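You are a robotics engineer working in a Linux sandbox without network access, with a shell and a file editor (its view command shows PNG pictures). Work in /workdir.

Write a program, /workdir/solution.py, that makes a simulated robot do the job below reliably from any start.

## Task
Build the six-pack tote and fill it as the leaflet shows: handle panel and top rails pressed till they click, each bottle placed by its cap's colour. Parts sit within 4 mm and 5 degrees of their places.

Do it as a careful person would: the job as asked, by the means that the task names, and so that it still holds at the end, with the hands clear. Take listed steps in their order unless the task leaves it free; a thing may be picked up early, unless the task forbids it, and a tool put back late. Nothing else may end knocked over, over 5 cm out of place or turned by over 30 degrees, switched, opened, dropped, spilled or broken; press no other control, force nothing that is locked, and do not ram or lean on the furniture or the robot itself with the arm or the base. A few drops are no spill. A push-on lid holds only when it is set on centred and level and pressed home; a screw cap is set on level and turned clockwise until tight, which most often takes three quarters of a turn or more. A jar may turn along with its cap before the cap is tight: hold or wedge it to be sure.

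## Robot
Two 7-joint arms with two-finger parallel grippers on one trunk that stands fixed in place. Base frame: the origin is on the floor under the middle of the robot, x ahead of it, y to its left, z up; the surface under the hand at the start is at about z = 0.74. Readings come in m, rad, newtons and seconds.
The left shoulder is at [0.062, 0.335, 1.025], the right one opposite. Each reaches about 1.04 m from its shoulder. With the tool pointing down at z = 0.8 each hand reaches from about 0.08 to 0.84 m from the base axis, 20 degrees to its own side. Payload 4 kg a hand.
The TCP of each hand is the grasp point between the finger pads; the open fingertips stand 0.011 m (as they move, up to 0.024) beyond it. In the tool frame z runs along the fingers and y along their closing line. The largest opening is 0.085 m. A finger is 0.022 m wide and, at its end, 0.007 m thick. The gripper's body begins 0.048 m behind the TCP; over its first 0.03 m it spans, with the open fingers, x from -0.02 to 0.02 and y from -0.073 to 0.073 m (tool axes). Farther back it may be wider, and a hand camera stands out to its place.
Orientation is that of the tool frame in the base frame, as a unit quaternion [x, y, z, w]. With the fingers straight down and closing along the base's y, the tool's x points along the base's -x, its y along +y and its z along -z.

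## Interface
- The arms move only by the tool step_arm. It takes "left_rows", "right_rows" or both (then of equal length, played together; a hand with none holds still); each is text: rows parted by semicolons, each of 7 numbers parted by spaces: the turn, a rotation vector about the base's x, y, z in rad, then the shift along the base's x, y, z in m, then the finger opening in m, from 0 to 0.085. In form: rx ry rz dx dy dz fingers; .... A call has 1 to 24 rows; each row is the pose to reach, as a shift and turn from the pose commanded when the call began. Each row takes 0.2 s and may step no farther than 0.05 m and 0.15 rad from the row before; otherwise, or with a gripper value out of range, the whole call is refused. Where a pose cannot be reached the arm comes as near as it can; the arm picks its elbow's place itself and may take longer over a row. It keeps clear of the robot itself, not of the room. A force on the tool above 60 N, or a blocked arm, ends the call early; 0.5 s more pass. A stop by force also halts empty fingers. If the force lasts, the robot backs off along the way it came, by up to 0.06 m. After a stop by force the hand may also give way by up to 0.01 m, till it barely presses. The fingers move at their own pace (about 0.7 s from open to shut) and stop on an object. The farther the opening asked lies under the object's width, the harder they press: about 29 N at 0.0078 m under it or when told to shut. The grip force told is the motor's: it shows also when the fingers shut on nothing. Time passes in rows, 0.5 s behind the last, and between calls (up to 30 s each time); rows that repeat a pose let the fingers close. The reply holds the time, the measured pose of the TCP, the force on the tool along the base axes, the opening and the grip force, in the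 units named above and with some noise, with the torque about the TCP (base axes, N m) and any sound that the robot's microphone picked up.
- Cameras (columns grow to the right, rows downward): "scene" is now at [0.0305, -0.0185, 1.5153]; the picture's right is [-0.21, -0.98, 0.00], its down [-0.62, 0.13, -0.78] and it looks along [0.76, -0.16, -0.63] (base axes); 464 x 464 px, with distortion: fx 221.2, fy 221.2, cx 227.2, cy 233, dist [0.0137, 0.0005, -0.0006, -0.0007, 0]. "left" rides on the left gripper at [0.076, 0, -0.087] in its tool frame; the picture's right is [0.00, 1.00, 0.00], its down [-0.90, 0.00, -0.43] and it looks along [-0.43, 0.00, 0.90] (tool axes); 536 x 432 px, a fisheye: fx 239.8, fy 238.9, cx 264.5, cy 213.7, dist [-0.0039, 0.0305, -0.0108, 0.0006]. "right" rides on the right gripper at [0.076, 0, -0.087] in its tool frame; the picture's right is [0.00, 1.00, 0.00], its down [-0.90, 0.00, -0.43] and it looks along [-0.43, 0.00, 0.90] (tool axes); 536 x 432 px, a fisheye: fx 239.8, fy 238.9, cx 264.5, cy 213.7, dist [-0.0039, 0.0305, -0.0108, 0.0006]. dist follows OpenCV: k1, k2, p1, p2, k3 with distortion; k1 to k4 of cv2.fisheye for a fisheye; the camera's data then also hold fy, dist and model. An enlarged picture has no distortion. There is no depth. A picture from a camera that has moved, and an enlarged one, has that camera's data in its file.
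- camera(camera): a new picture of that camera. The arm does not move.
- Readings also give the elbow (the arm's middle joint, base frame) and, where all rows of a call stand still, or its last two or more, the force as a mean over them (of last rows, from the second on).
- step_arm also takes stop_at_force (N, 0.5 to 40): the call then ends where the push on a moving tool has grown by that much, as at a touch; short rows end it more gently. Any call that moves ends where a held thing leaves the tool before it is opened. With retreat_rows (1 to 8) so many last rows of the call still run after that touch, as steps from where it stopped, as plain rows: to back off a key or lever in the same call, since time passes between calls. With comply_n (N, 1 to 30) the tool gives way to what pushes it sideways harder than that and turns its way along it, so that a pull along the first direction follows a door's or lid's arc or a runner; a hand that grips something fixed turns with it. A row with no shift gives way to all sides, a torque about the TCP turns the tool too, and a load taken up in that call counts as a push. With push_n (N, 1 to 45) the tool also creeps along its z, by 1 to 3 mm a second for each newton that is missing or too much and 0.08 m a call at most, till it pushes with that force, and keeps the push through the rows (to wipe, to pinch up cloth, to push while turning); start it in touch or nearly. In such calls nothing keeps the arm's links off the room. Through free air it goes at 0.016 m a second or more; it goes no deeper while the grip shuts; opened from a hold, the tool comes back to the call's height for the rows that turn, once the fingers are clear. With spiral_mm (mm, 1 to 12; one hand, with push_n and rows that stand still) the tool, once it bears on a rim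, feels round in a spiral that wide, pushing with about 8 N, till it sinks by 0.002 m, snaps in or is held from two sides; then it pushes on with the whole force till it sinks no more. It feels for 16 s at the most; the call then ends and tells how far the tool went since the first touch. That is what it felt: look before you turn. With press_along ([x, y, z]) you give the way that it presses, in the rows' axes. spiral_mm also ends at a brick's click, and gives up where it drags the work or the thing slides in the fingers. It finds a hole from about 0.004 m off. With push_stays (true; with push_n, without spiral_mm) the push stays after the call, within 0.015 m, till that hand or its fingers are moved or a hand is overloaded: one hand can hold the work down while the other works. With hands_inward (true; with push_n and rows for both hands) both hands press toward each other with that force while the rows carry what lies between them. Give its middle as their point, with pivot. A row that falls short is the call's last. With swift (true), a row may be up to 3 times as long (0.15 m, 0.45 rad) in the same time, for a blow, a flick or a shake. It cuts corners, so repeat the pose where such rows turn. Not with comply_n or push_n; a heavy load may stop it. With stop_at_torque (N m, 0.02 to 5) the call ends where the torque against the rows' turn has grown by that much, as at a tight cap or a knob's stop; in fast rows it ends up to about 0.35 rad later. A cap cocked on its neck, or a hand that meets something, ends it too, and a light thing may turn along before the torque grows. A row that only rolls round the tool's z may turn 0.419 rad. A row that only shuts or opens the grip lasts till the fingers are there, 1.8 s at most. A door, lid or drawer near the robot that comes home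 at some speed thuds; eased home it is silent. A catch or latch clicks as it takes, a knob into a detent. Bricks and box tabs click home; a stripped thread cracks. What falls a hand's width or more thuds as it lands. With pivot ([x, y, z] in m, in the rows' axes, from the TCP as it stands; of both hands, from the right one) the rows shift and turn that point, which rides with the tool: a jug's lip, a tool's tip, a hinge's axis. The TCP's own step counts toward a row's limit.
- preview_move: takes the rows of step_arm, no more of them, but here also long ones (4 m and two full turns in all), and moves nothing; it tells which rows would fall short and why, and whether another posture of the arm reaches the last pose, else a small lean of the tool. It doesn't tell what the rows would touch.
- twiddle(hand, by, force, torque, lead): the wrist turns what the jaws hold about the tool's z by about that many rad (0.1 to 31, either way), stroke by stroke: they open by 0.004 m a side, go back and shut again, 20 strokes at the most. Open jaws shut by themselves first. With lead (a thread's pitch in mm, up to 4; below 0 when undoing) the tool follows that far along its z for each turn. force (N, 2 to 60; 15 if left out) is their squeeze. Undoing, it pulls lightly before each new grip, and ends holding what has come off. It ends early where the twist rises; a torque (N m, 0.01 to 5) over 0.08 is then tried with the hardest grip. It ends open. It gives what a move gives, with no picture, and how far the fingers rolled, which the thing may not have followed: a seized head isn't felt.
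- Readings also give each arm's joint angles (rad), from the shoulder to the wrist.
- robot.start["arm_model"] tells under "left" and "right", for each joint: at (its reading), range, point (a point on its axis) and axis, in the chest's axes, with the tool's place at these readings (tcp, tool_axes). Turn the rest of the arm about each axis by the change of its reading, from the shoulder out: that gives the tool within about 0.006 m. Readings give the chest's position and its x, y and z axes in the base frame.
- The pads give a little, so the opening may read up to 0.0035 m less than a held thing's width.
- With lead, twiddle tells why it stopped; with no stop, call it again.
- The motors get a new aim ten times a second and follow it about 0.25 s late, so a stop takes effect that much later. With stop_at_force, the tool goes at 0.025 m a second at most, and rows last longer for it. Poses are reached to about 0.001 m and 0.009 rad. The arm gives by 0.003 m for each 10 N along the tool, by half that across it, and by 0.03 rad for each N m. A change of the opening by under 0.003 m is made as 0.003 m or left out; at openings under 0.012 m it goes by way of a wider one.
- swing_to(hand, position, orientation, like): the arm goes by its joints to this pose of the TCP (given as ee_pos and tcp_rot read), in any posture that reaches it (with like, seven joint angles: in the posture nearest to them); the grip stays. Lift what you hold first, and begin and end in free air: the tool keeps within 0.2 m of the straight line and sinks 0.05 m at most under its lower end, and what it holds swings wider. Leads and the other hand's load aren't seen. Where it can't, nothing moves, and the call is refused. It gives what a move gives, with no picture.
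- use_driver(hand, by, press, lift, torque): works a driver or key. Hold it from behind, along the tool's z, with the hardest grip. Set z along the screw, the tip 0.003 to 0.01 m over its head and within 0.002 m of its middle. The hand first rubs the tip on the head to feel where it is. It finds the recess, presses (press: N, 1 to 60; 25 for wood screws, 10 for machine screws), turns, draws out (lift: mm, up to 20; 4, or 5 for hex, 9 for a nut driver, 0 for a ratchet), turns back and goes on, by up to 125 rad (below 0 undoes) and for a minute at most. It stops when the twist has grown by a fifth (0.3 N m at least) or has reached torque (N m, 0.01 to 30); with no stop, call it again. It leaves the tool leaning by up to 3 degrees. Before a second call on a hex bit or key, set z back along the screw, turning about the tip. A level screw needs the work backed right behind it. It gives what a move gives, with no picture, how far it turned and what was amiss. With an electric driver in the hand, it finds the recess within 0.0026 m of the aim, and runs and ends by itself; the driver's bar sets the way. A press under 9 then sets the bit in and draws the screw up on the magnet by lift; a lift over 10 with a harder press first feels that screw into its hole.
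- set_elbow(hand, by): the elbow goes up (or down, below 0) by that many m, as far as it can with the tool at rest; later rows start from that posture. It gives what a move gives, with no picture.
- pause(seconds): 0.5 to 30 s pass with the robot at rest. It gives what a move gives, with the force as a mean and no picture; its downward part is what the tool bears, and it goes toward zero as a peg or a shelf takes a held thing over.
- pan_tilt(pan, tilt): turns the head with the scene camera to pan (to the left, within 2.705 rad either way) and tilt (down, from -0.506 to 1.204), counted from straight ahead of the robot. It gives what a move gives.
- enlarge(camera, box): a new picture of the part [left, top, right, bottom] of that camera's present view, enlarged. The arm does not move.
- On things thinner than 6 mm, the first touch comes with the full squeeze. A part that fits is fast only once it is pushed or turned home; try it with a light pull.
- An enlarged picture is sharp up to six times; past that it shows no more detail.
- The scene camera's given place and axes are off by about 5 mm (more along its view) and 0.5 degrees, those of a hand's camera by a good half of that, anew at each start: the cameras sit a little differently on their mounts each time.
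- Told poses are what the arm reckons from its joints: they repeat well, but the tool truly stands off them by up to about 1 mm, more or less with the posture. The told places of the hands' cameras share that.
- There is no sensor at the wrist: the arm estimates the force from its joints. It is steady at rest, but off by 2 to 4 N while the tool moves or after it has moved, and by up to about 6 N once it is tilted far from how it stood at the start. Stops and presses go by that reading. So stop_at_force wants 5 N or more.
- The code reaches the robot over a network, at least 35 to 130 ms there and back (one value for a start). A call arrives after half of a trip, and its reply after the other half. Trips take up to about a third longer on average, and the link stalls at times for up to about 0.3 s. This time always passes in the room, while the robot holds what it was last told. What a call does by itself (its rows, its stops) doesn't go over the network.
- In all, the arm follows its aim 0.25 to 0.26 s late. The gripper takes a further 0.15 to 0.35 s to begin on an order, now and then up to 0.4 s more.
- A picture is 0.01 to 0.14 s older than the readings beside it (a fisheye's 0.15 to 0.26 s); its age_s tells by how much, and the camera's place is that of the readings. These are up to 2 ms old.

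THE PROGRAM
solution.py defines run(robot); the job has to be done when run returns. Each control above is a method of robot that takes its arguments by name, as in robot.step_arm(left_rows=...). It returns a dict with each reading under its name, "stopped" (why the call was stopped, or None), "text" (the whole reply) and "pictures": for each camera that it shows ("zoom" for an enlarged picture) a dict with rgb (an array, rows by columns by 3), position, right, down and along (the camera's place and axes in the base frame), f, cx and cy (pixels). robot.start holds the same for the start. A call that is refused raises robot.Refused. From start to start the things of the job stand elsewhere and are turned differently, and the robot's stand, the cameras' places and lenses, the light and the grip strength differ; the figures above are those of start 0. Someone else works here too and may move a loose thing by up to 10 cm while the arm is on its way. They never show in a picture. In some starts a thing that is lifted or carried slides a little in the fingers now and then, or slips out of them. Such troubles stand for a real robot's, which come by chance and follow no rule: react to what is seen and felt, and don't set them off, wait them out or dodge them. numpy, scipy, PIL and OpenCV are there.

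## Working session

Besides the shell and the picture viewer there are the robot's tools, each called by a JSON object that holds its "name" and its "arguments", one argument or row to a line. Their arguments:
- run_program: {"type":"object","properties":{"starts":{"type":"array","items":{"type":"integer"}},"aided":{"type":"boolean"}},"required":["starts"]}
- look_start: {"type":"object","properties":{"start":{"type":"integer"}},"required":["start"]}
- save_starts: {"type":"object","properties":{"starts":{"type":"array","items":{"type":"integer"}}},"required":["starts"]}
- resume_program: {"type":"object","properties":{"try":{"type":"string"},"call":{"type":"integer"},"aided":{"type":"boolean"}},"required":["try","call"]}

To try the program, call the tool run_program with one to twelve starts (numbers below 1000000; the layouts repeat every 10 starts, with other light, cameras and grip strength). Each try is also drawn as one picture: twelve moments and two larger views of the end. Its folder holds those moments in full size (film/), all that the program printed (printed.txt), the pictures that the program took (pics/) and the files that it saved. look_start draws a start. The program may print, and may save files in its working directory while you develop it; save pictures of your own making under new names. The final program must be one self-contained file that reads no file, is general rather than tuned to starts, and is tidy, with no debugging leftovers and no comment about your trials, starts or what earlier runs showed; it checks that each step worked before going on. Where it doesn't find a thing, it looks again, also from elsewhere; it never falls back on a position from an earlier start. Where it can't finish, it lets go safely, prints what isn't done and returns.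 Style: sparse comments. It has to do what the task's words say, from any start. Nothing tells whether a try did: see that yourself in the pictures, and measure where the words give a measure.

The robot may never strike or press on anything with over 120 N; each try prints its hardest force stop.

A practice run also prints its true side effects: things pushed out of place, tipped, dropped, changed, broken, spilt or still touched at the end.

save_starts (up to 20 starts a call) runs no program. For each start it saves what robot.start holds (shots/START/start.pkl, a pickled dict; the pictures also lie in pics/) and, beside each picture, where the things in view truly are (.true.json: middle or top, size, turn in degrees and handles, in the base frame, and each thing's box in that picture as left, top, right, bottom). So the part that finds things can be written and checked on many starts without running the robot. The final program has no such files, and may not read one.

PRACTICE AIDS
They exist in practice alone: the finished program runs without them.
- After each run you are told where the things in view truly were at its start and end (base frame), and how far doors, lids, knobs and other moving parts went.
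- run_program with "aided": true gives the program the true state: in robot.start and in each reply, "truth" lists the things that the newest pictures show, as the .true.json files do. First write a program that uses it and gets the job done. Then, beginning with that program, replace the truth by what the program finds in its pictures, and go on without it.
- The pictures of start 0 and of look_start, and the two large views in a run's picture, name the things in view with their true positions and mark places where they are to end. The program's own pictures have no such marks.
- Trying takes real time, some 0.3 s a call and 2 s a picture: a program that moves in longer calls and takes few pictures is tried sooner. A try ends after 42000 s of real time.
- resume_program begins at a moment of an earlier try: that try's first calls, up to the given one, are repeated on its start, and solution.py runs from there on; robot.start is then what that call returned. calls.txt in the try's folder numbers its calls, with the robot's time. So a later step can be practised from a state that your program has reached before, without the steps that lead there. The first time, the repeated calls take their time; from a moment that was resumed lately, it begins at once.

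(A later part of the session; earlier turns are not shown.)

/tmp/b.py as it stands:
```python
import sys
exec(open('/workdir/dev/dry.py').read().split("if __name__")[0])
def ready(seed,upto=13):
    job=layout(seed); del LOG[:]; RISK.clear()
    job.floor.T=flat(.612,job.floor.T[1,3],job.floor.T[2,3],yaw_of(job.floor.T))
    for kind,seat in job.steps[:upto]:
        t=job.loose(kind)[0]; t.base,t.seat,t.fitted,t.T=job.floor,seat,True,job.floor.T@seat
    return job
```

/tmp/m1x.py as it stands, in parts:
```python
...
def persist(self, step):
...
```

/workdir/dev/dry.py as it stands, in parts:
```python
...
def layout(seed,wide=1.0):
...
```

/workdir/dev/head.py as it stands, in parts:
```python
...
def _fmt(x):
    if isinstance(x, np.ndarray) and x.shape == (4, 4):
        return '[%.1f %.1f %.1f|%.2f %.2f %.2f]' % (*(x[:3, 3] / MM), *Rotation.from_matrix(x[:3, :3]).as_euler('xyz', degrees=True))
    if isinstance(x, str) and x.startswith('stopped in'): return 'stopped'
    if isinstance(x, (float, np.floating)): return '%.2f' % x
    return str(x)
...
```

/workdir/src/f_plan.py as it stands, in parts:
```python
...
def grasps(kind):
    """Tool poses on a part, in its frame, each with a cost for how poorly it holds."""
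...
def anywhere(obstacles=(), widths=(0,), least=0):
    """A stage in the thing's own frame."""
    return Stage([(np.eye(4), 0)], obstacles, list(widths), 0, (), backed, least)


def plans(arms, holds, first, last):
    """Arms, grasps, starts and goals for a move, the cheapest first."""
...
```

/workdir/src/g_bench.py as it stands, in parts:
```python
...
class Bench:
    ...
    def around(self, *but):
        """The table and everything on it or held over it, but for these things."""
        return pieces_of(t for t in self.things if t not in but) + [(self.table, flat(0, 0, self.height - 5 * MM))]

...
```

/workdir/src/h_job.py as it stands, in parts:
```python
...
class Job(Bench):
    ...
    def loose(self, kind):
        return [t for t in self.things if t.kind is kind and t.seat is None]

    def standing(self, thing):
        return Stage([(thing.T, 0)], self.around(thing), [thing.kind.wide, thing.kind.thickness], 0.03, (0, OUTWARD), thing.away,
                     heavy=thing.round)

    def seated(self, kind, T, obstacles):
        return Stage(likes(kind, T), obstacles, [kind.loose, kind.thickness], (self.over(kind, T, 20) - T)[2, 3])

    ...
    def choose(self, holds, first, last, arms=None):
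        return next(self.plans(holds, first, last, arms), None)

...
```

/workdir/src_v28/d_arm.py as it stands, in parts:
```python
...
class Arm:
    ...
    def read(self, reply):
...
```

```bash
cd /workdir; cat src/d_arm.py; sed -n 150,299p src/b_shapes.py
```

```text
# ---------------------------------------------------------------- arms

WIDE = 0.085
UPPER_ARM, FOREARM, LONGEST, SHORTEST = 0.421, 0.3145, 0.725, 0.3
OUTWARD = 40
LIMB = Shape().solid([(55 * np.cos(a), 55 * np.sin(a), z) for a in np.arange(6) * np.pi / 3 for z in (-205, 205)])


def limb(a, b):
    """A link of an arm from a to b."""
    along = unit(b - a)
    side = unit(np.cross(along, [0.3, 0.5, 0.81]))
    return LIMB, pose((a + b) / 2, np.array([side, np.cross(along, side), along]).T)


class Arm:
    def __init__(self, robot, name):
        self.robot, self.name = robot, name
        self.side = 1 if name == "left" else -1
        model, chest = robot.start["arm_model"][name], np.array(robot.start["chest position"])
        self.shoulder = np.array(model["point"][1]) + chest
        self.hand_length = np.linalg.norm(np.subtract(model["point"][5], model["tcp"]))
        self.opening, self.heard = WIDE, []
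        self.load = self.hold = self.held_width = None
        self.rest = pose((0.47, 0.77 * self.side, 1.12), pointing(42 * self.side, 18))
        self.read(robot.start)
        self.aim = self.T

    def read(self, reply):
        def get(key):
            return np.array(reply[f"{self.name}_{key}"], float)

        self.T = pose(get("ee_pos"), Rotation.from_quat(get("tcp_rot")).as_matrix())
        self.q, self.force, self.elbow = get("joint angles"), get("ft_force"), get("elbow")
        self.width, self.squeeze = float(get("gripper_width")), float(get("grasp_force"))
        if self.load:
            self.load.T = self.T @ self.hold
        self.heard += [line for line in reply["text"].lower().splitlines() if "sound" in line or "heard" in line]
        return reply

    def wrist(self, T):
        return T[:3, 3] - self.hand_length * T[:3, 2]

    def forearm(self, wrist, swivel):
        """The forearm's axes for a place of the wrist."""
        x, y, z = wrist - self.shoulder
        distance = math.hypot(x, y, z)
        fold = math.acos(max(-1, min(1, (distance ** 2 + FOREARM ** 2 - UPPER_ARM ** 2) / (2 * distance * FOREARM))))
        return about(2, math.atan2(y, x)) @ about(1, -math.asin(z / distance)) @ about(0, -self.side * swivel * DEG) @ about(1, fold)

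    def tool(self, wrist, roll, bend, spin, swivel=0):
        """The tool pose for a place of the wrist and its three angles."""
        R = self.forearm(wrist, swivel) @ about(0, self.side * roll) @ about(1, np.pi / 2 + bend) @ about(2, np.pi + self.side * spin)
        return pose(wrist + self.hand_length * R[:, 2], R)

    def posture(self, T, swivel=0):
        """The wrist's distance, the elbow's place and the joint angles at a tool pose, with the elbow up or swivelled out."""
        wrist, forearm = self.wrist(T) - self.shoulder, self.forearm(self.wrist(T), swivel)
        upper, A = wrist - FOREARM * forearm[:, 0], forearm.T @ T[:3, :3]
        swing, lift = math.atan2(upper[1], upper[0]), math.atan2(math.hypot(*upper[:2]), upper[2])
        hinge = forearm[:, 1] @ about(2, swing) @ about(1, lift)
        return math.hypot(*wrist), self.shoulder + upper, [
            -self.side * swing, lift, self.side * math.atan2(-hinge[0], hinge[1]), math.acos(min(1, upper @ forearm[:, 0] / UPPER_ARM)),
            self.side * math.atan2(A[1, 2], -A[2, 2]), math.acos(max(-1, min(1, A[0, 2]))), -self.side * math.atan2(A[0, 1], A[0, 0])]

    def slack(self, T, swivel=0):
        """How far inside its reach the arm stays at a tool pose, clear of the trunk, its joints' ends and their dead points."""
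        distance, elbow, (_, lift, _, _, roll, bend, spin) = self.posture(T, swivel)
        forward = swivel or (elbow - self.shoulder)[:2] @ (self.wrist(T) - self.shoulder)[:2]
        spare = min(2.4 - abs(roll), bend - 0.3, 1.95 - bend, 2.85 - abs(spin), (160 - abs(self.twist(T))) * DEG,
                    2 * math.copysign(lift, forward) - 0.16)
        x, y, _ = self.wrist(T) * (1, self.side, 1)
        return min(LONGEST - distance, distance - SHORTEST, 0.15 * spare, max(x - 0.18 + 0.2 * min(y + 0.1, 0), y - 0.25))

    def stretch(self, T):
        """The mean lever of elbow, wrist and hand about the shoulder."""
        return sum(math.hypot(*(point - self.shoulder)[:2]) for point in (self.posture(T)[1], self.wrist(T), T[:3, 3])) / 3

    def swivel(self, T):
        """How far out the elbow should stand at a tool pose."""
        slack = self.slack(T)
        return OUTWARD if slack < 0.025 and self.slack(T, OUTWARD) > slack + 0.01 else 0

    def pieces(self, T=None):
        """The hand and the arm, where they are or would be at a tool pose."""
        T, elbow = (self.T, self.elbow) if T is None else (T, self.posture(T)[1])
        return hand_at(T, self.width) + [limb(self.shoulder, elbow), limb(elbow, self.wrist(T))]

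    def elbow_room(self, T, obstacles, most):
        """How far the forearm stays off the obstacles at a tool pose, up to most."""
        return gap([limb(self.posture(T, self.swivel(T))[1], self.wrist(T))], obstacles, most + 0.015) - 0.015

    def bearing(self, point):
        out = point - self.shoulder
        return math.atan2(out[1], out[0]) / DEG

    def twist(self, T):
        """How far the hand is turned from heading straight away from the shoulder."""
        return wrap(math.atan2(T[0, 1], -T[1, 1]) / DEG - self.bearing(self.wrist(T)))

    def way(self, A, B, shares):
        """Poses on the line from A to B, turning the way round that the wrist allows."""
        a, b = (self.bearing(self.wrist(T)) + self.twist(T) for T in (A, B))
        A, B = pose(A[:3, 3], turn("z", -a) @ A[:3, :3]), pose(B[:3, 3], turn("z", -b) @ B[:3, :3])
        steps = [(between(A, B, s), a + s * (b - a)) for s in shares]
        return [pose(T[:3, 3], turn("z", heading) @ T[:3, :3]) for T, heading in steps]

    def length(self, A, B):
        """The length of a move, with three radians counted as a metre."""
        steps = self.way(A, B, np.linspace(0, 1, 5))
        return max(apart(A, B)[0] * MM, sum(apart(a, b)[1] for a, b in zip(steps, steps[1:])) * DEG / 3)

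    def send(self, poses, **options):
        """One call through these poses; tells why it stopped, if it did."""
        rows = [[*Rotation.from_matrix(T[:3, :3] @ self.aim[:3, :3].T).as_rotvec(), *(T[:3, 3] - self.aim[:3, 3]),
                 self.opening] for T in poses]
        text = "; ".join(" ".join(f"{x:.5f}" for x in row) for row in rows)
        reply = self.read(self.robot.step_arm(**{self.name + "_rows": text}, **options))
        stopped = reply["stopped"] or ("out of reach" if "out of reach" in reply["text"] else None)
        self.aim = self.T if stopped else poses[-1]
        if self.load and (self.held_width - self.width > (1.2 * MM if self.load.round else self.held_width / 2)
                          or "left the tool" in str(stopped)):
            note("DROP", self.load.name, self.load.T, self.width / MM)
            raise Slipped(self)
        return stopped

    def move(self, *targets, speed=0.04, **options):
        """Goes straight from target to target, easing in and out; speed is in m a row."""
        poses, last = [], self.aim
        for target in targets:
            count = int(self.length(last, target) / speed + 0.999)
            steps = np.r_[0.5, np.ones(count - 1), 0.5] if count * speed > 0.011 and count > (speed < 0.01) else np.ones(max(count, 1))
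            poses += self.way(last, target, np.cumsum(steps) / steps.sum())
            last = target
        for part in np.array_split(np.array(poses), (len(poses) + 21) // 22):
            stopped = self.send(part, **options)
            if stopped:
                return stopped

    def raise_elbow(self):
        if np.linalg.norm(self.elbow - self.posture(self.T)[1]) > 0.06 and not self.swivel(self.T):
            self.read(self.robot.set_elbow(hand=self.name, by=0.3))

    @property
    def arrived(self):
        distance, angle = apart(self.T, self.aim)
        return distance < 4 and angle < 2

    @property
    def resting(self):
        return apart(self.aim, self.rest)[0] < 5

    def resync(self):
        """Takes the pose at rest as the aim, after a call that has shifted it."""
        self.send([self.aim] * 3)
        self.aim = self.T

    @property
    def flipped(self):
        return self.q[1] < 0 or self.q[5] < 0.1

    @property
    def wound(self):
        return self.flipped or abs(self.q[2]) > 1.2

    def carry(self, *places, **options):
        """Brings the load through these poses, keeping the present gap between aim and tool."""
        return self.move(*[T @ inv(self.load.T) @ self.aim for T in places], **options)

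    def grip(self, opening):
        self.opening = opening
        self.send([self.aim] * 2)
        return self.width

    def seize(self, thing, grasp, width):
        """Closes the fingers on a thing of this width; tells whether they hold it."""
        if abs(self.grip(0) - width) > (6 if thing.round else 3) * MM:
            return False
        hold = inv(self.T) @ thing.T
        self.load, self.held_width = thing, self.width
        self.hold = pose((0, -apply(hold, grasp[:3, 3])[1], 0)) @ hold
        return True

    def swing(self, T, swivel=0):
        quat = Rotation.from_matrix(T[:3, :3]).as_quat()
        self.read(self.robot.swing_to(hand=self.name, position=T[:3, 3].tolist(), orientation=quat.tolist(),
                                      like=self.posture(T, swivel)[2]))
        self.aim = self.T


    s.block((-31.5, 31.5), (-4, 4), (0, 36)).slab(mirrored([(90, 95), (62.5, 158)]), 4)
    s.slab(mirrored([(59.5, 184), (58, 195), (48, 205)]), 4)
    for side in (-1, 1):
        s.block((side * 38.5, side * 107.5), (-4, 4), (0, 36))
        s.slab([(side * x, z) for x, z in ((43, 158), (62, 158), (59.5, 184), (43, 184))], 4)
    half = [(22, 0.7 - TONGUE), (22, 0), (28.5, 0), (31.5, 4), (31.5, 35.5), (38.5, 35.5), (38.5, 4), (41.5, 0),
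            (107.5, 0), (107.5, 95), (90, 95), (62, 159), (58, 195), (48, 205)]
    s.prism(mirrored(half), (-4, 4), 1)
    for z, facing in ((158, 1), (184, -1)):
        for y in (-4, 4):
            s.edge((-30, y, z), (30, y, z), (0, 0, facing), (0, np.sign(y), 0))
    return s


def bar_shape(colour, half_x, half_y, height):
    s = Shape(colour).block((-half_x, half_x), (-half_y, half_y), (0, height))
    return s.prism(rectangle(half_x, half_y), (0, height), 2)


def rail_shape():
    s = bar_shape("green", 82, 9, RAIL_HEIGHT)
    for side in (-1, 1):
        s.slot(side * TENON_AT, 0, 10.6, 3.6, RAIL_HEIGHT)
    return s


def round_shape(colour, profile):
    s = Shape(colour)
    s.profile = np.array(profile) * MM
    for ends in zip(profile[:-1], profile[1:]):
        s.solid([(r * np.cos(a), r * np.sin(a), z) for r, z in ends for a in np.arange(12) * np.pi / 6])
    return s


@cache
def bottle_pieces(colour):
    """Foot, label, shoulder, neck label, neck and cap."""
    bands = [(None, [(30.3, 0), (30.3, 30)]), (colour, [(30.5, 30), (30.5, 110)]),
             ("glass", [(30.3, 110), (30.3, 122), (15, 175)]), (colour, [(15.3, 175), (14, 200)]),
             ("glass", [(13.7, 200), (12.7, 222)]), ("cap", [(16, 222), (13.5, BOTTLE_HEIGHT)])]
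    return [(round_shape(*band), np.eye(4)) for band in bands]


def bottle_shape(colour):
    """A bottle in one piece, whose skin counts only where it is coloured."""
    s = round_shape(colour, [(30.4, 0), (30.4, 122), (15, 175), (13.5, BOTTLE_HEIGHT)])
    points, normals = s.skin
    s.skin = points, normals * (np.digitize(points[:, 2:] / MM, (30, 110, 175, 200, 222)) % 2)
    return s


FLOOR, END, DIVIDER, HANDLE = floor_shape(), end_shape(), divider_shape(), handle_shape()
PLAIN_SLAT, NAME_SLAT = bar_shape("wood", 107.5, 3, SLAT_HEIGHT), bar_shape("green", 107.5, 3, SLAT_HEIGHT)
RAIL = rail_shape()
LEANING = pose(R=turn("y", 31) @ turn("z", 90))
LEAFLET = [(bar_shape("paper", 210, 2, 297), LEANING)]
LEAFLET_FOOT = [(bar_shape("paper", 210, 2, 50), LEANING), (Shape("table").block((-35, 0), (-210, 210), (-1, 0)), np.eye(4))]
PANEL_RACK, SLAT_RACK = bar_shape("rack", 80, 95, 18), bar_shape("rack", 60, 100, 16)


def fingertip(opening):
    """How far the fingers reach past the TCP, in mm as the opening."""
    return np.sqrt(57.5 ** 2 - (opening / 2 - 5.5) ** 2) - 33


@cache
def gripper_shape(opening):
    """The hand in its tool frame at this opening in mm."""
    half, tip = opening / 2, fingertip(opening)
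    elbow, elbow_z = 61.5 + 0.63 * half - 0.0075 * half ** 2, -66 - 0.4 * half
    s = Shape()
    for side in (-1, 1):
        def piece(x, outline):
            s.solid([(sx * x, side * y, z) for y, z in outline for sx in (-1, 1)])

        piece(11, rectangle(3.5, 19, half + 3.5, tip - 19))
        piece(8, rectangle(6.3, 17, half + 6.3, tip - 23))
        piece(14, [(half + 2, tip - 38), (half + 13, tip - 38), (half + 31, tip - 44), (half + 34, tip - 50),
                   (half + 2, tip - 53)])
        piece(19, [(half + 2, tip - 41), (half + 14, tip - 41), (20, -80), (7, -80)])
        piece(16, [(half + 22, tip - 50), (half + 34, tip - 46), (elbow, elbow_z + 5), (elbow, elbow_z - 4),
                   (elbow - 10, elbow_z - 6)])
        piece(12, [(elbow - 20, elbow_z + 12), (elbow - 8, elbow_z - 6), (35, -90), (25, -75)])
    s.solid([(x, side * y, z) for x in (-20, 20) for side in (-1, 1) for y, z in ((20, -48), (42, -78), (38, -100))])
    ring = np.arange(10) * np.pi / 5
    s.solid([(r * np.cos(a), r * np.sin(a), z) for r, z in ((39, -98), (42, -200), (48, -310)) for a in ring])
    return s.block((-56, -30), (-17, 17), (-122, -82)).block((36, 87), (-46, 46), (-177, -130))


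CAMERA = Shape().slab([(66, -94), (90, -82), (103, -105), (78, -118), (38, -128)], 17)


def hand_at(T, width):
    return [(gripper_shape(int(round(width / MM))), T), (CAMERA, T)]


def cast(eye, points, pieces, grow=0.0):
    """For rays from the eye through the points: at what share of the way each first meets a piece, and which."""
    first, which = np.full(len(points), np.inf), np.full(len(points), -1)
    for i, (shape, T) in enumerate(pieces):
        back = inv(T)
        start = apply(back, eye)
        rays = apply(back, points) - start
        middle, radius = shape.ball
        near = np.flatnonzero(np.linalg.norm(np.cross(unit(rays), middle - start), axis=1) < radius + grow)
        for planes in shape.solids if len(near) else ():
            rate = rays[near] @ planes[:, :3].T
            rate[np.abs(rate) < 1e-12] = 1e-12
            reach = (grow - planes[:, :3] @ start - planes[:, 3]) / rate
            enter = np.where(rate < 0, reach, 0).max(1)
            hit = (enter < np.where(rate > 0, reach, np.inf).min(1)) & (enter < first[near]) & (enter > 0)
            first[near[hit]], which[near[hit]] = enter[hit], i
    return first, which


def hidden(eye, points, pieces, grow):
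    return cast(eye, points, pieces, grow)[0] < 1


def boxes(pieces):
    """The lowest and the highest coordinates of each piece."""
    poses = np.reshape([T for _, T in pieces], (-1, 4, 4))
    corners = np.reshape([shape.box for shape, _ in pieces], (-1, 8, 3)) @ poses[:, :3, :3].transpose(0, 2, 1) + poses[:, None, :3, 3]
    return corners.min(1), corners.max(1)


def gap(moving, standing, most=0.03):
    """About how far two sets of pieces stay apart, up to most."""
    least, (lows, highs) = most, boxes(standing)
    for a, low, high in zip(moving, *boxes(moving)):
        for i in np.flatnonzero(((low < highs + least) & (lows < high + least)).all(1)):
            for (wired, A), (solid, B) in ((a, standing[i]), (standing[i], a)):
                points = apply(inv(B) @ A, wired.wires)
                points = points[((points > solid.box[0] - max(least, 0)) & (points < solid.box[-1] + max(least, 0))).all(1)]
                for planes in solid.solids if len(points) else ():
                    least = min(least, (points @ planes[:, :3].T + planes[:, 3]).max(1).min())
    return least


def leeway(points, way, pieces):
    """How far those points that are clear of a piece can go along a way before one is well inside it."""
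    free = np.inf
    for shape, T in pieces:
        for planes in shape.solids:
            heights = apply(inv(T), points) @ planes[:, :3].T + planes[:, 3]
            rate = planes[:, :3] @ (way @ T[:3, :3]) + 1e-12
            reach = (-2.4 * MM - heights[heights.max(1) > MM]) / rate
            enter, leave = reach[:, rate < 0].max(1), reach[:, rate > 0].min(1)
            free = min(free, enter[(enter > 0) & (enter < leave)].min(initial=np.inf))
    return free
```

```bash
cd /workdir; cat > /tmp/d139.py <<'E'
exec(open('/tmp/b.py').read())
job=layout(139); job.persist(job.make_room)
print(_fmt(job.floor.T))
for t in job.things: print(t.name,_fmt(t.T))
kind,seat=job.steps[0]
for s in (0,1):
  kind,seat=job.steps[s]
  for t in job.loose(kind):
    last=job.seated(kind,job.floor.T@seat,job.around())
    for arm in job.arms.values():
        a=list(islice(plans([arm],grasps(kind),job.standing(t),anywhere()),400))
        b=list(islice(plans([arm],grasps(kind),anywhere(),last),400))
        c=job.choose(grasps(kind),job.standing(t),last,[arm])
        print(s,_fmt(t.T),arm.name,len(a),len(b),c and c.cost,[ _fmt(p.grasp) for p in a[:3]])
E
python3 /tmp/d139.py; python3 - <<'E'
import glob,json,re
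# real layouts: rack places
import os
for f in sorted(glob.glob('/workdir/runs/030_start*/notes.txt')):
    L=open(f).read().splitlines()
    print(f[-22:-10],[l for l in L if 'rack' in l][:3])
E
```

```text
[615.6 -164.7 756.0|0.00 0.00 -6.81]
floor [615.6 -164.7 756.0|0.00 0.00 -6.81]
leaflet [958.4 -40.8 740.0|0.00 0.00 6.21]
panel rack [748.4 68.9 740.0|0.00 0.00 -9.78]
divider [735.5 -6.0 758.0|0.00 0.00 -9.78]
divider [742.0 31.4 758.0|0.00 0.00 -9.78]
end panel [748.4 68.9 758.0|0.00 0.00 -9.78]
end panel [754.9 106.3 758.0|0.00 0.00 -9.78]
handle panel [761.3 143.7 758.0|0.00 0.00 -9.78]
slat rack [701.3 -477.3 740.0|0.00 0.00 16.42]
plain slat [725.4 -558.8 746.0|0.00 0.00 16.42]
plain slat [715.8 -526.2 746.0|0.00 0.00 16.42]
name slat [706.1 -493.6 746.0|0.00 0.00 16.42]
name slat [696.5 -461.0 746.0|0.00 0.00 16.42]
plain slat [686.9 -428.4 746.0|0.00 0.00 16.42]
plain slat [677.3 -395.7 746.0|0.00 0.00 16.42]
top rail [587.7 93.3 740.0|0.00 0.00 91.17]
top rail [785.3 -176.3 740.0|0.00 0.00 53.10]
yellow-capped bottle [583.2 360.7 740.0|0.00 0.00 0.00]
red-capped bottle [764.5 255.2 740.0|0.00 0.00 0.00]
blue-capped bottle [837.7 312.1 740.0|0.00 0.00 0.00]
blue-capped bottle [561.6 -585.0 740.0|0.00 0.00 0.00]
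yellow-capped bottle [695.4 -699.9 740.0|0.00 0.00 0.00]
red-capped bottle [912.2 -643.2 740.0|0.00 0.00 0.00]
0 [748.4 68.9 758.0|0.00 0.00 -9.78] left 400 400 None ['[0.0 0.0 95.9|180.00 -14.00 0.00]', '[0.0 0.0 87.9|180.00 -14.00 0.00]', '[0.0 0.0 96.3|180.00 -21.00 0.00]']
0 [748.4 68.9 758.0|0.00 0.00 -9.78] right 310 400 None ['[14.0 0.0 95.5|180.00 -40.00 0.00]', '[0.0 0.0 96.3|180.00 -30.00 0.00]', '[28.0 0.0 95.5|180.00 -40.00 0.00]']
0 [754.9 106.3 758.0|0.00 0.00 -9.78] left 17 400 None ['[-84.0 0.0 95.5|180.00 -40.00 0.00]', '[-84.0 0.0 112.3|180.00 -21.00 0.00]', '[-84.0 0.0 108.3|180.00 -21.00 0.00]']
0 [754.9 106.3 758.0|0.00 0.00 -9.78] right 24 400 None ['[-84.0 0.0 95.5|180.00 -40.00 0.00]', '[-84.0 0.0 104.3|180.00 -30.00 0.00]', '[-84.0 0.0 103.5|180.00 -40.00 0.00]']
1 [748.4 68.9 758.0|0.00 0.00 -9.78] left 400 167 0.7751089180003665 ['[0.0 0.0 95.9|180.00 -14.00 0.00]', '[0.0 0.0 87.9|180.00 -14.00 0.00]', '[0.0 0.0 96.3|180.00 -21.00 0.00]']
1 [748.4 68.9 758.0|0.00 0.00 -9.78] right 310 249 0.6756180341632592 ['[14.0 0.0 95.5|180.00 -40.00 0.00]', '[0.0 0.0 96.3|180.00 -30.00 0.00]', '[28.0 0.0 95.5|180.00 -40.00 0.00]']
1 [754.9 106.3 758.0|0.00 0.00 -9.78] left 17 167 1.4839525188187064 ['[-84.0 0.0 95.5|180.00 -40.00 0.00]', '[-84.0 0.0 112.3|180.00 -21.00 0.00]', '[-84.0 0.0 108.3|180.00 -21.00 0.00]']
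1 [754.9 106.3 758.0|0.00 0.00 -9.78] right 24 249 3.4909898882364105 ['[-84.0 0.0 95.5|180.00 -40.00 0.00]', '[-84.0 0.0 104.3|180.00 -30.00 0.00]', '[-84.0 0.0 103.5|180.00 -40.00 0.00]']
030_start110 []
030_start111 []
030_start112 []
030_start113 []
030_start114 []
030_start115 []
030_start116 []
030_start117 []
030_start118 ['  62  174 AGAIN a slat rack is not to be seen']
030_start119 []
```

```bash
cd /workdir; for d in runs/030_start* runs/032_start*; do echo $d $(awk '/PLAN end panel/{exit} /approach top rail/{n++} END{print n}' $d/notes.txt) $(grep -c "approach top rail" $d/notes.txt) $(grep "PLAN top rail" $d/notes.txt | awk '{print $6,$7}'); done; for s in $(seq 130 155); do echo -n "$s:$(grep -c 'approach top rail' /tmp/dry/$s.txt) "; done; echo; grep "PLAN end panel" runs/030_start*/notes.txt | cut -c1-200
```

```text
runs/030_start110 2 4 right 1.33 right 1.44
runs/030_start111 3 6 right 1.43 right 1.63 left 1.43
runs/030_start112 5 7 right 1.31 right 1.47
runs/030_start113 3 5 right 1.34 right 1.40
runs/030_start114 4 6 right 1.31 right 1.42
runs/030_start115 9 11 right 1.28 left 1.43
runs/030_start116 3 5 right 1.25 right 1.43
runs/030_start117 3 5 right 1.30 right 1.45
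runs/030_start118 0
runs/030_start119 2 4 right 1.33 right 1.55
runs/032_start118 6 9 right 1.27 right 1.37 left 1.44
130:11 131:4 132:6 133:5 134:6 135:5 136:5 137:5 138:10 139:30 140:4 141:6 142:5 143:4 144:8 145:5 146:0 147:5 148:4 149:5 150:5 151:4 152:4 153:4 154:4 155:12 
runs/030_start110/notes.txt: 108  181 PLAN end panel left 0.10 [627.8 95.5 852.9|179.97 -6.98 -168.89] [625.6 -69.8 850.6|-179.98 -7.00 -3.04]
runs/030_start110/notes.txt: 153  253 PLAN end panel left 1.30 [536.0 116.9 852.7|-179.90 -40.04 11.08] [529.9 -281.5 850.7|-179.95 -40.00 -2.97]
runs/030_start111/notes.txt: 147  231 PLAN end panel left -0.02 [689.9 111.8 843.8|179.96 0.01 11.49] [614.7 -42.6 841.5|-179.98 -0.03 -175.04]
runs/030_start111/notes.txt: 198  309 PLAN end panel left 1.32 [599.3 131.6 853.8|179.97 -40.02 11.51] [549.1 -265.6 851.5|179.89 -39.96 5.00]
runs/030_start112/notes.txt: 160  275 PLAN end panel left 0.60 [661.0 134.8 843.6|-179.93 0.02 -1.55] [634.9 -13.8 841.4|179.99 -0.05 174.16]
runs/030_start112/notes.txt: 209  355 PLAN end panel left 1.34 [577.3 174.9 853.4|-179.85 -40.02 -1.66] [528.7 -220.1 850.9|179.99 -39.93 -5.85]
runs/030_start113/notes.txt: 137  229 PLAN end panel left -0.01 [657.0 132.5 844.4|-179.94 0.02 -11.47] [626.2 -36.2 842.3|180.00 0.00 179.84]
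runs/030_start113/notes.txt: 211  374 PLAN end panel left 1.40 [581.2 185.6 853.9|-179.86 -40.01 -11.60] [541.5 -252.2 851.8|179.98 -40.01 -0.21]
runs/030_start114/notes.txt: 139  238 PLAN end panel left 0.09 [632.8 62.4 852.6|-179.93 0.01 -1.49] [593.2 -72.1 850.1|179.99 -0.03 176.22]
runs/030_start114/notes.txt: 184  310 PLAN end panel left 1.64 [535.7 103.1 854.0|-179.83 -40.01 -1.59] [508.9 -282.2 851.5|179.99 -39.95 -3.73]
runs/030_start115/notes.txt: 264  428 PLAN end panel left 0.37 [700.6 119.5 852.2|179.98 0.02 3.30] [633.9 -31.0 850.2|-179.99 -0.03 179.28]
runs/030_start115/notes.txt: 307  494 PLAN end panel left 1.46 [627.7 152.9 854.0|179.97 -39.97 3.32] [532.6 -246.1 851.8|179.95 -39.94 -0.66]
runs/030_start116/notes.txt: 140  225 PLAN end panel left 0.40 [734.1 87.7 853.6|179.98 -7.03 -2.89] [588.4 -45.5 851.6|-179.98 -7.02 -179.47]
runs/030_start116/notes.txt: 190  306 PLAN end panel left 1.51 [637.3 130.0 853.8|-179.98 -40.08 -2.95] [520.3 -262.6 851.9|179.93 -39.98 0.54]
runs/030_start117/notes.txt: 140  245 PLAN end panel left -0.02 [673.8 110.9 844.0|-179.90 0.01 -165.39] [621.8 -29.4 841.8|179.98 0.00 -5.16]
runs/030_start117/notes.txt: 184  316 PLAN end panel left 1.12 [582.6 126.0 853.6|179.85 -40.03 14.71] [519.4 -236.9 851.4|179.97 -40.01 -5.13]
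runs/030_start119/notes.txt: 111  194 PLAN end panel left 0.00 [674.5 141.4 843.5|-180.00 0.00 -2.72] [627.6 -32.1 841.3|-179.98 -0.04 179.13]
runs/030_start119/notes.txt: 157  271 PLAN end panel left 1.43 [592.4 182.9 853.0|-179.96 -40.02 -2.77] [541.0 -247.1 851.0|179.96 -39.95 -0.84]
```

```bash
cd /workdir; awk '/PLAN end panel/{exit} {print}' runs/030_start115/notes.txt | grep -vE "sight|measure|gauge" | cut -c1-190 | tail -60; sed -n 268,282p src/h_job.py
```

```text
  35   87 calibrated [711.6 -169.5 756.0|0.00 0.00 -0.71] [ 2.99  2.77  6.71 -0.06  0.16  0.05] [ 2.    0.31 -1.86 -0.07  0.05 -0.03] [ 1.13  0.78 -2.42  0.11  0.13 -0.02]
  39   87 located leaflet 0.56 [996.6 -120.1 739.8|-0.02 0.01 -2.99]
  56   87 leaflet ['yellow', 'red', 'blue', 'yellow', 'red', 'blue'] [1.   0.99 0.87 1.   1.   0.94]
  57   87 work place [615.7 -145.5 756.0|0.00 0.00 -0.72]
  64  103 approach top rail 0.98 0.98 [-0.76  0.64 -0.03 -0.    0.   -0.01]
  67  108 took 18.00 37.90 [-0.08 -0.56  0.47  0.04 -0.25 -0.  ]
  70  115 STOP in row 10 (left hand): the force on the tool changed by as much as 
  84  137 approach top rail 0.97 0.97 [ 0.87  0.36  0.05 -0.   -0.01  0.11]
  87  142 took 18.00 36.90 [ 0.07 -0.31 -0.18 -0.09 -0.06 -0.21]
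 104  169 approach top rail 0.96 0.96 [ 0.18 -0.36  0.05 -0.   -0.01  0.01]
 107  174 took 18.00 38.10 [ 0.2  -0.22  0.38  0.08 -0.22 -0.11]
 123  200 approach top rail 0.96 0.96 [-0.05 -0.22  0.02 -0.   -0.   -0.05]
 126  205 took 18.00 37.60 [ 0.58 -0.05 -0.01  0.16 -0.2  -0.3 ]
 141  229 approach floor 1.00 1.00 [ 0.38 -0.15  0.01 -0.02 -0.01 -0.03]
 149  243 pushed floor True [812.4 -170.9 757.1|179.96 -19.98 -0.73] [615.7 -145.5 756.0|0.00 0.00 -0.72] [618.4 -163.3 756.2|-0.02 0.04 -0.78]
 150  243 work place [618.4 -139.3 756.2|0.00 0.00 -0.78]
 156  252 approach floor 1.00 1.00 [ 0.81 -0.56  0.13 -0.02 -0.   -0.04]
 162  264 pushed floor True [617.2 -303.9 754.4|-179.96 0.03 89.18] [618.4 -139.3 756.2|0.00 0.00 -0.78] [618.5 -138.9 756.2|-0.01 0.03 -0.72]
 163  264 work place [618.5 -138.9 756.2|-0.01 0.03 -0.72]
 170  277 approach top rail 0.97 0.97 [-0.52 -0.43  0.06 -0.    0.   -0.1 ]
 173  282 took 18.00 38.00 [ 0.59  0.35  0.22  0.04 -0.26  0.13]
 189  308 approach top rail 0.97 0.97 [-1.77 -0.8   0.01 -0.   -0.   -0.11]
 192  312 took 18.00 37.70 [-0.27  0.41 -0.15 -0.07 -0.4   0.07]
 195  318 STOP in row 10 (left hand): the force on the tool changed by as much as 
 209  341 approach top rail 0.97 0.97 [-0.32 -0.19  0.16 -0.   -0.   -0.05]
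 212  346 took 18.00 37.40 [-0.65 -0.51  0.03 -0.09  0.24 -0.19]
 229  373 approach top rail 0.97 0.97 [ 0.42  0.17  0.01 -0.    0.01 -0.04]
 232  378 took 18.00 38.10 [ 0.21  0.03  0.02 -0.09  0.24 -0.06]
 248  404 approach top rail 0.99 0.99 [-0.65  0.56  0.08 -0.   -0.01  0.04]
 251  410 took 18.00 37.40 [ 0.37 -0.47 -0.62  0.12 -0.03  0.37]
 263  428 STATE 0
            found = alone = self.match(thing, views, [thing.T @ flip for flip in thing.shape.unlike])
            self.settle(thing, views)
        else:
            found = self.measure(family, views)
            alone = self.measure([thing], views, IN_RACK, (3, 1.2)) if thing.base else found
        note("approach", thing.name, found, alone, offset(before, thing.T) / spread(1, 1, 1, 1, 1, 1))
        if not found and thing.fallen or thing.base and found > 0.6 and alone < 0.5:
            self.lose(thing)
        elif min(found, alone) < 0.5:
            self.find(thing)
        elif max(apart(before @ plan.grasp, thing.T @ plan.grasp)) < 12:
            return
        raise Trouble(f"the {thing.name} was not where it had been")

    def close_on(self, thing, plan):
```

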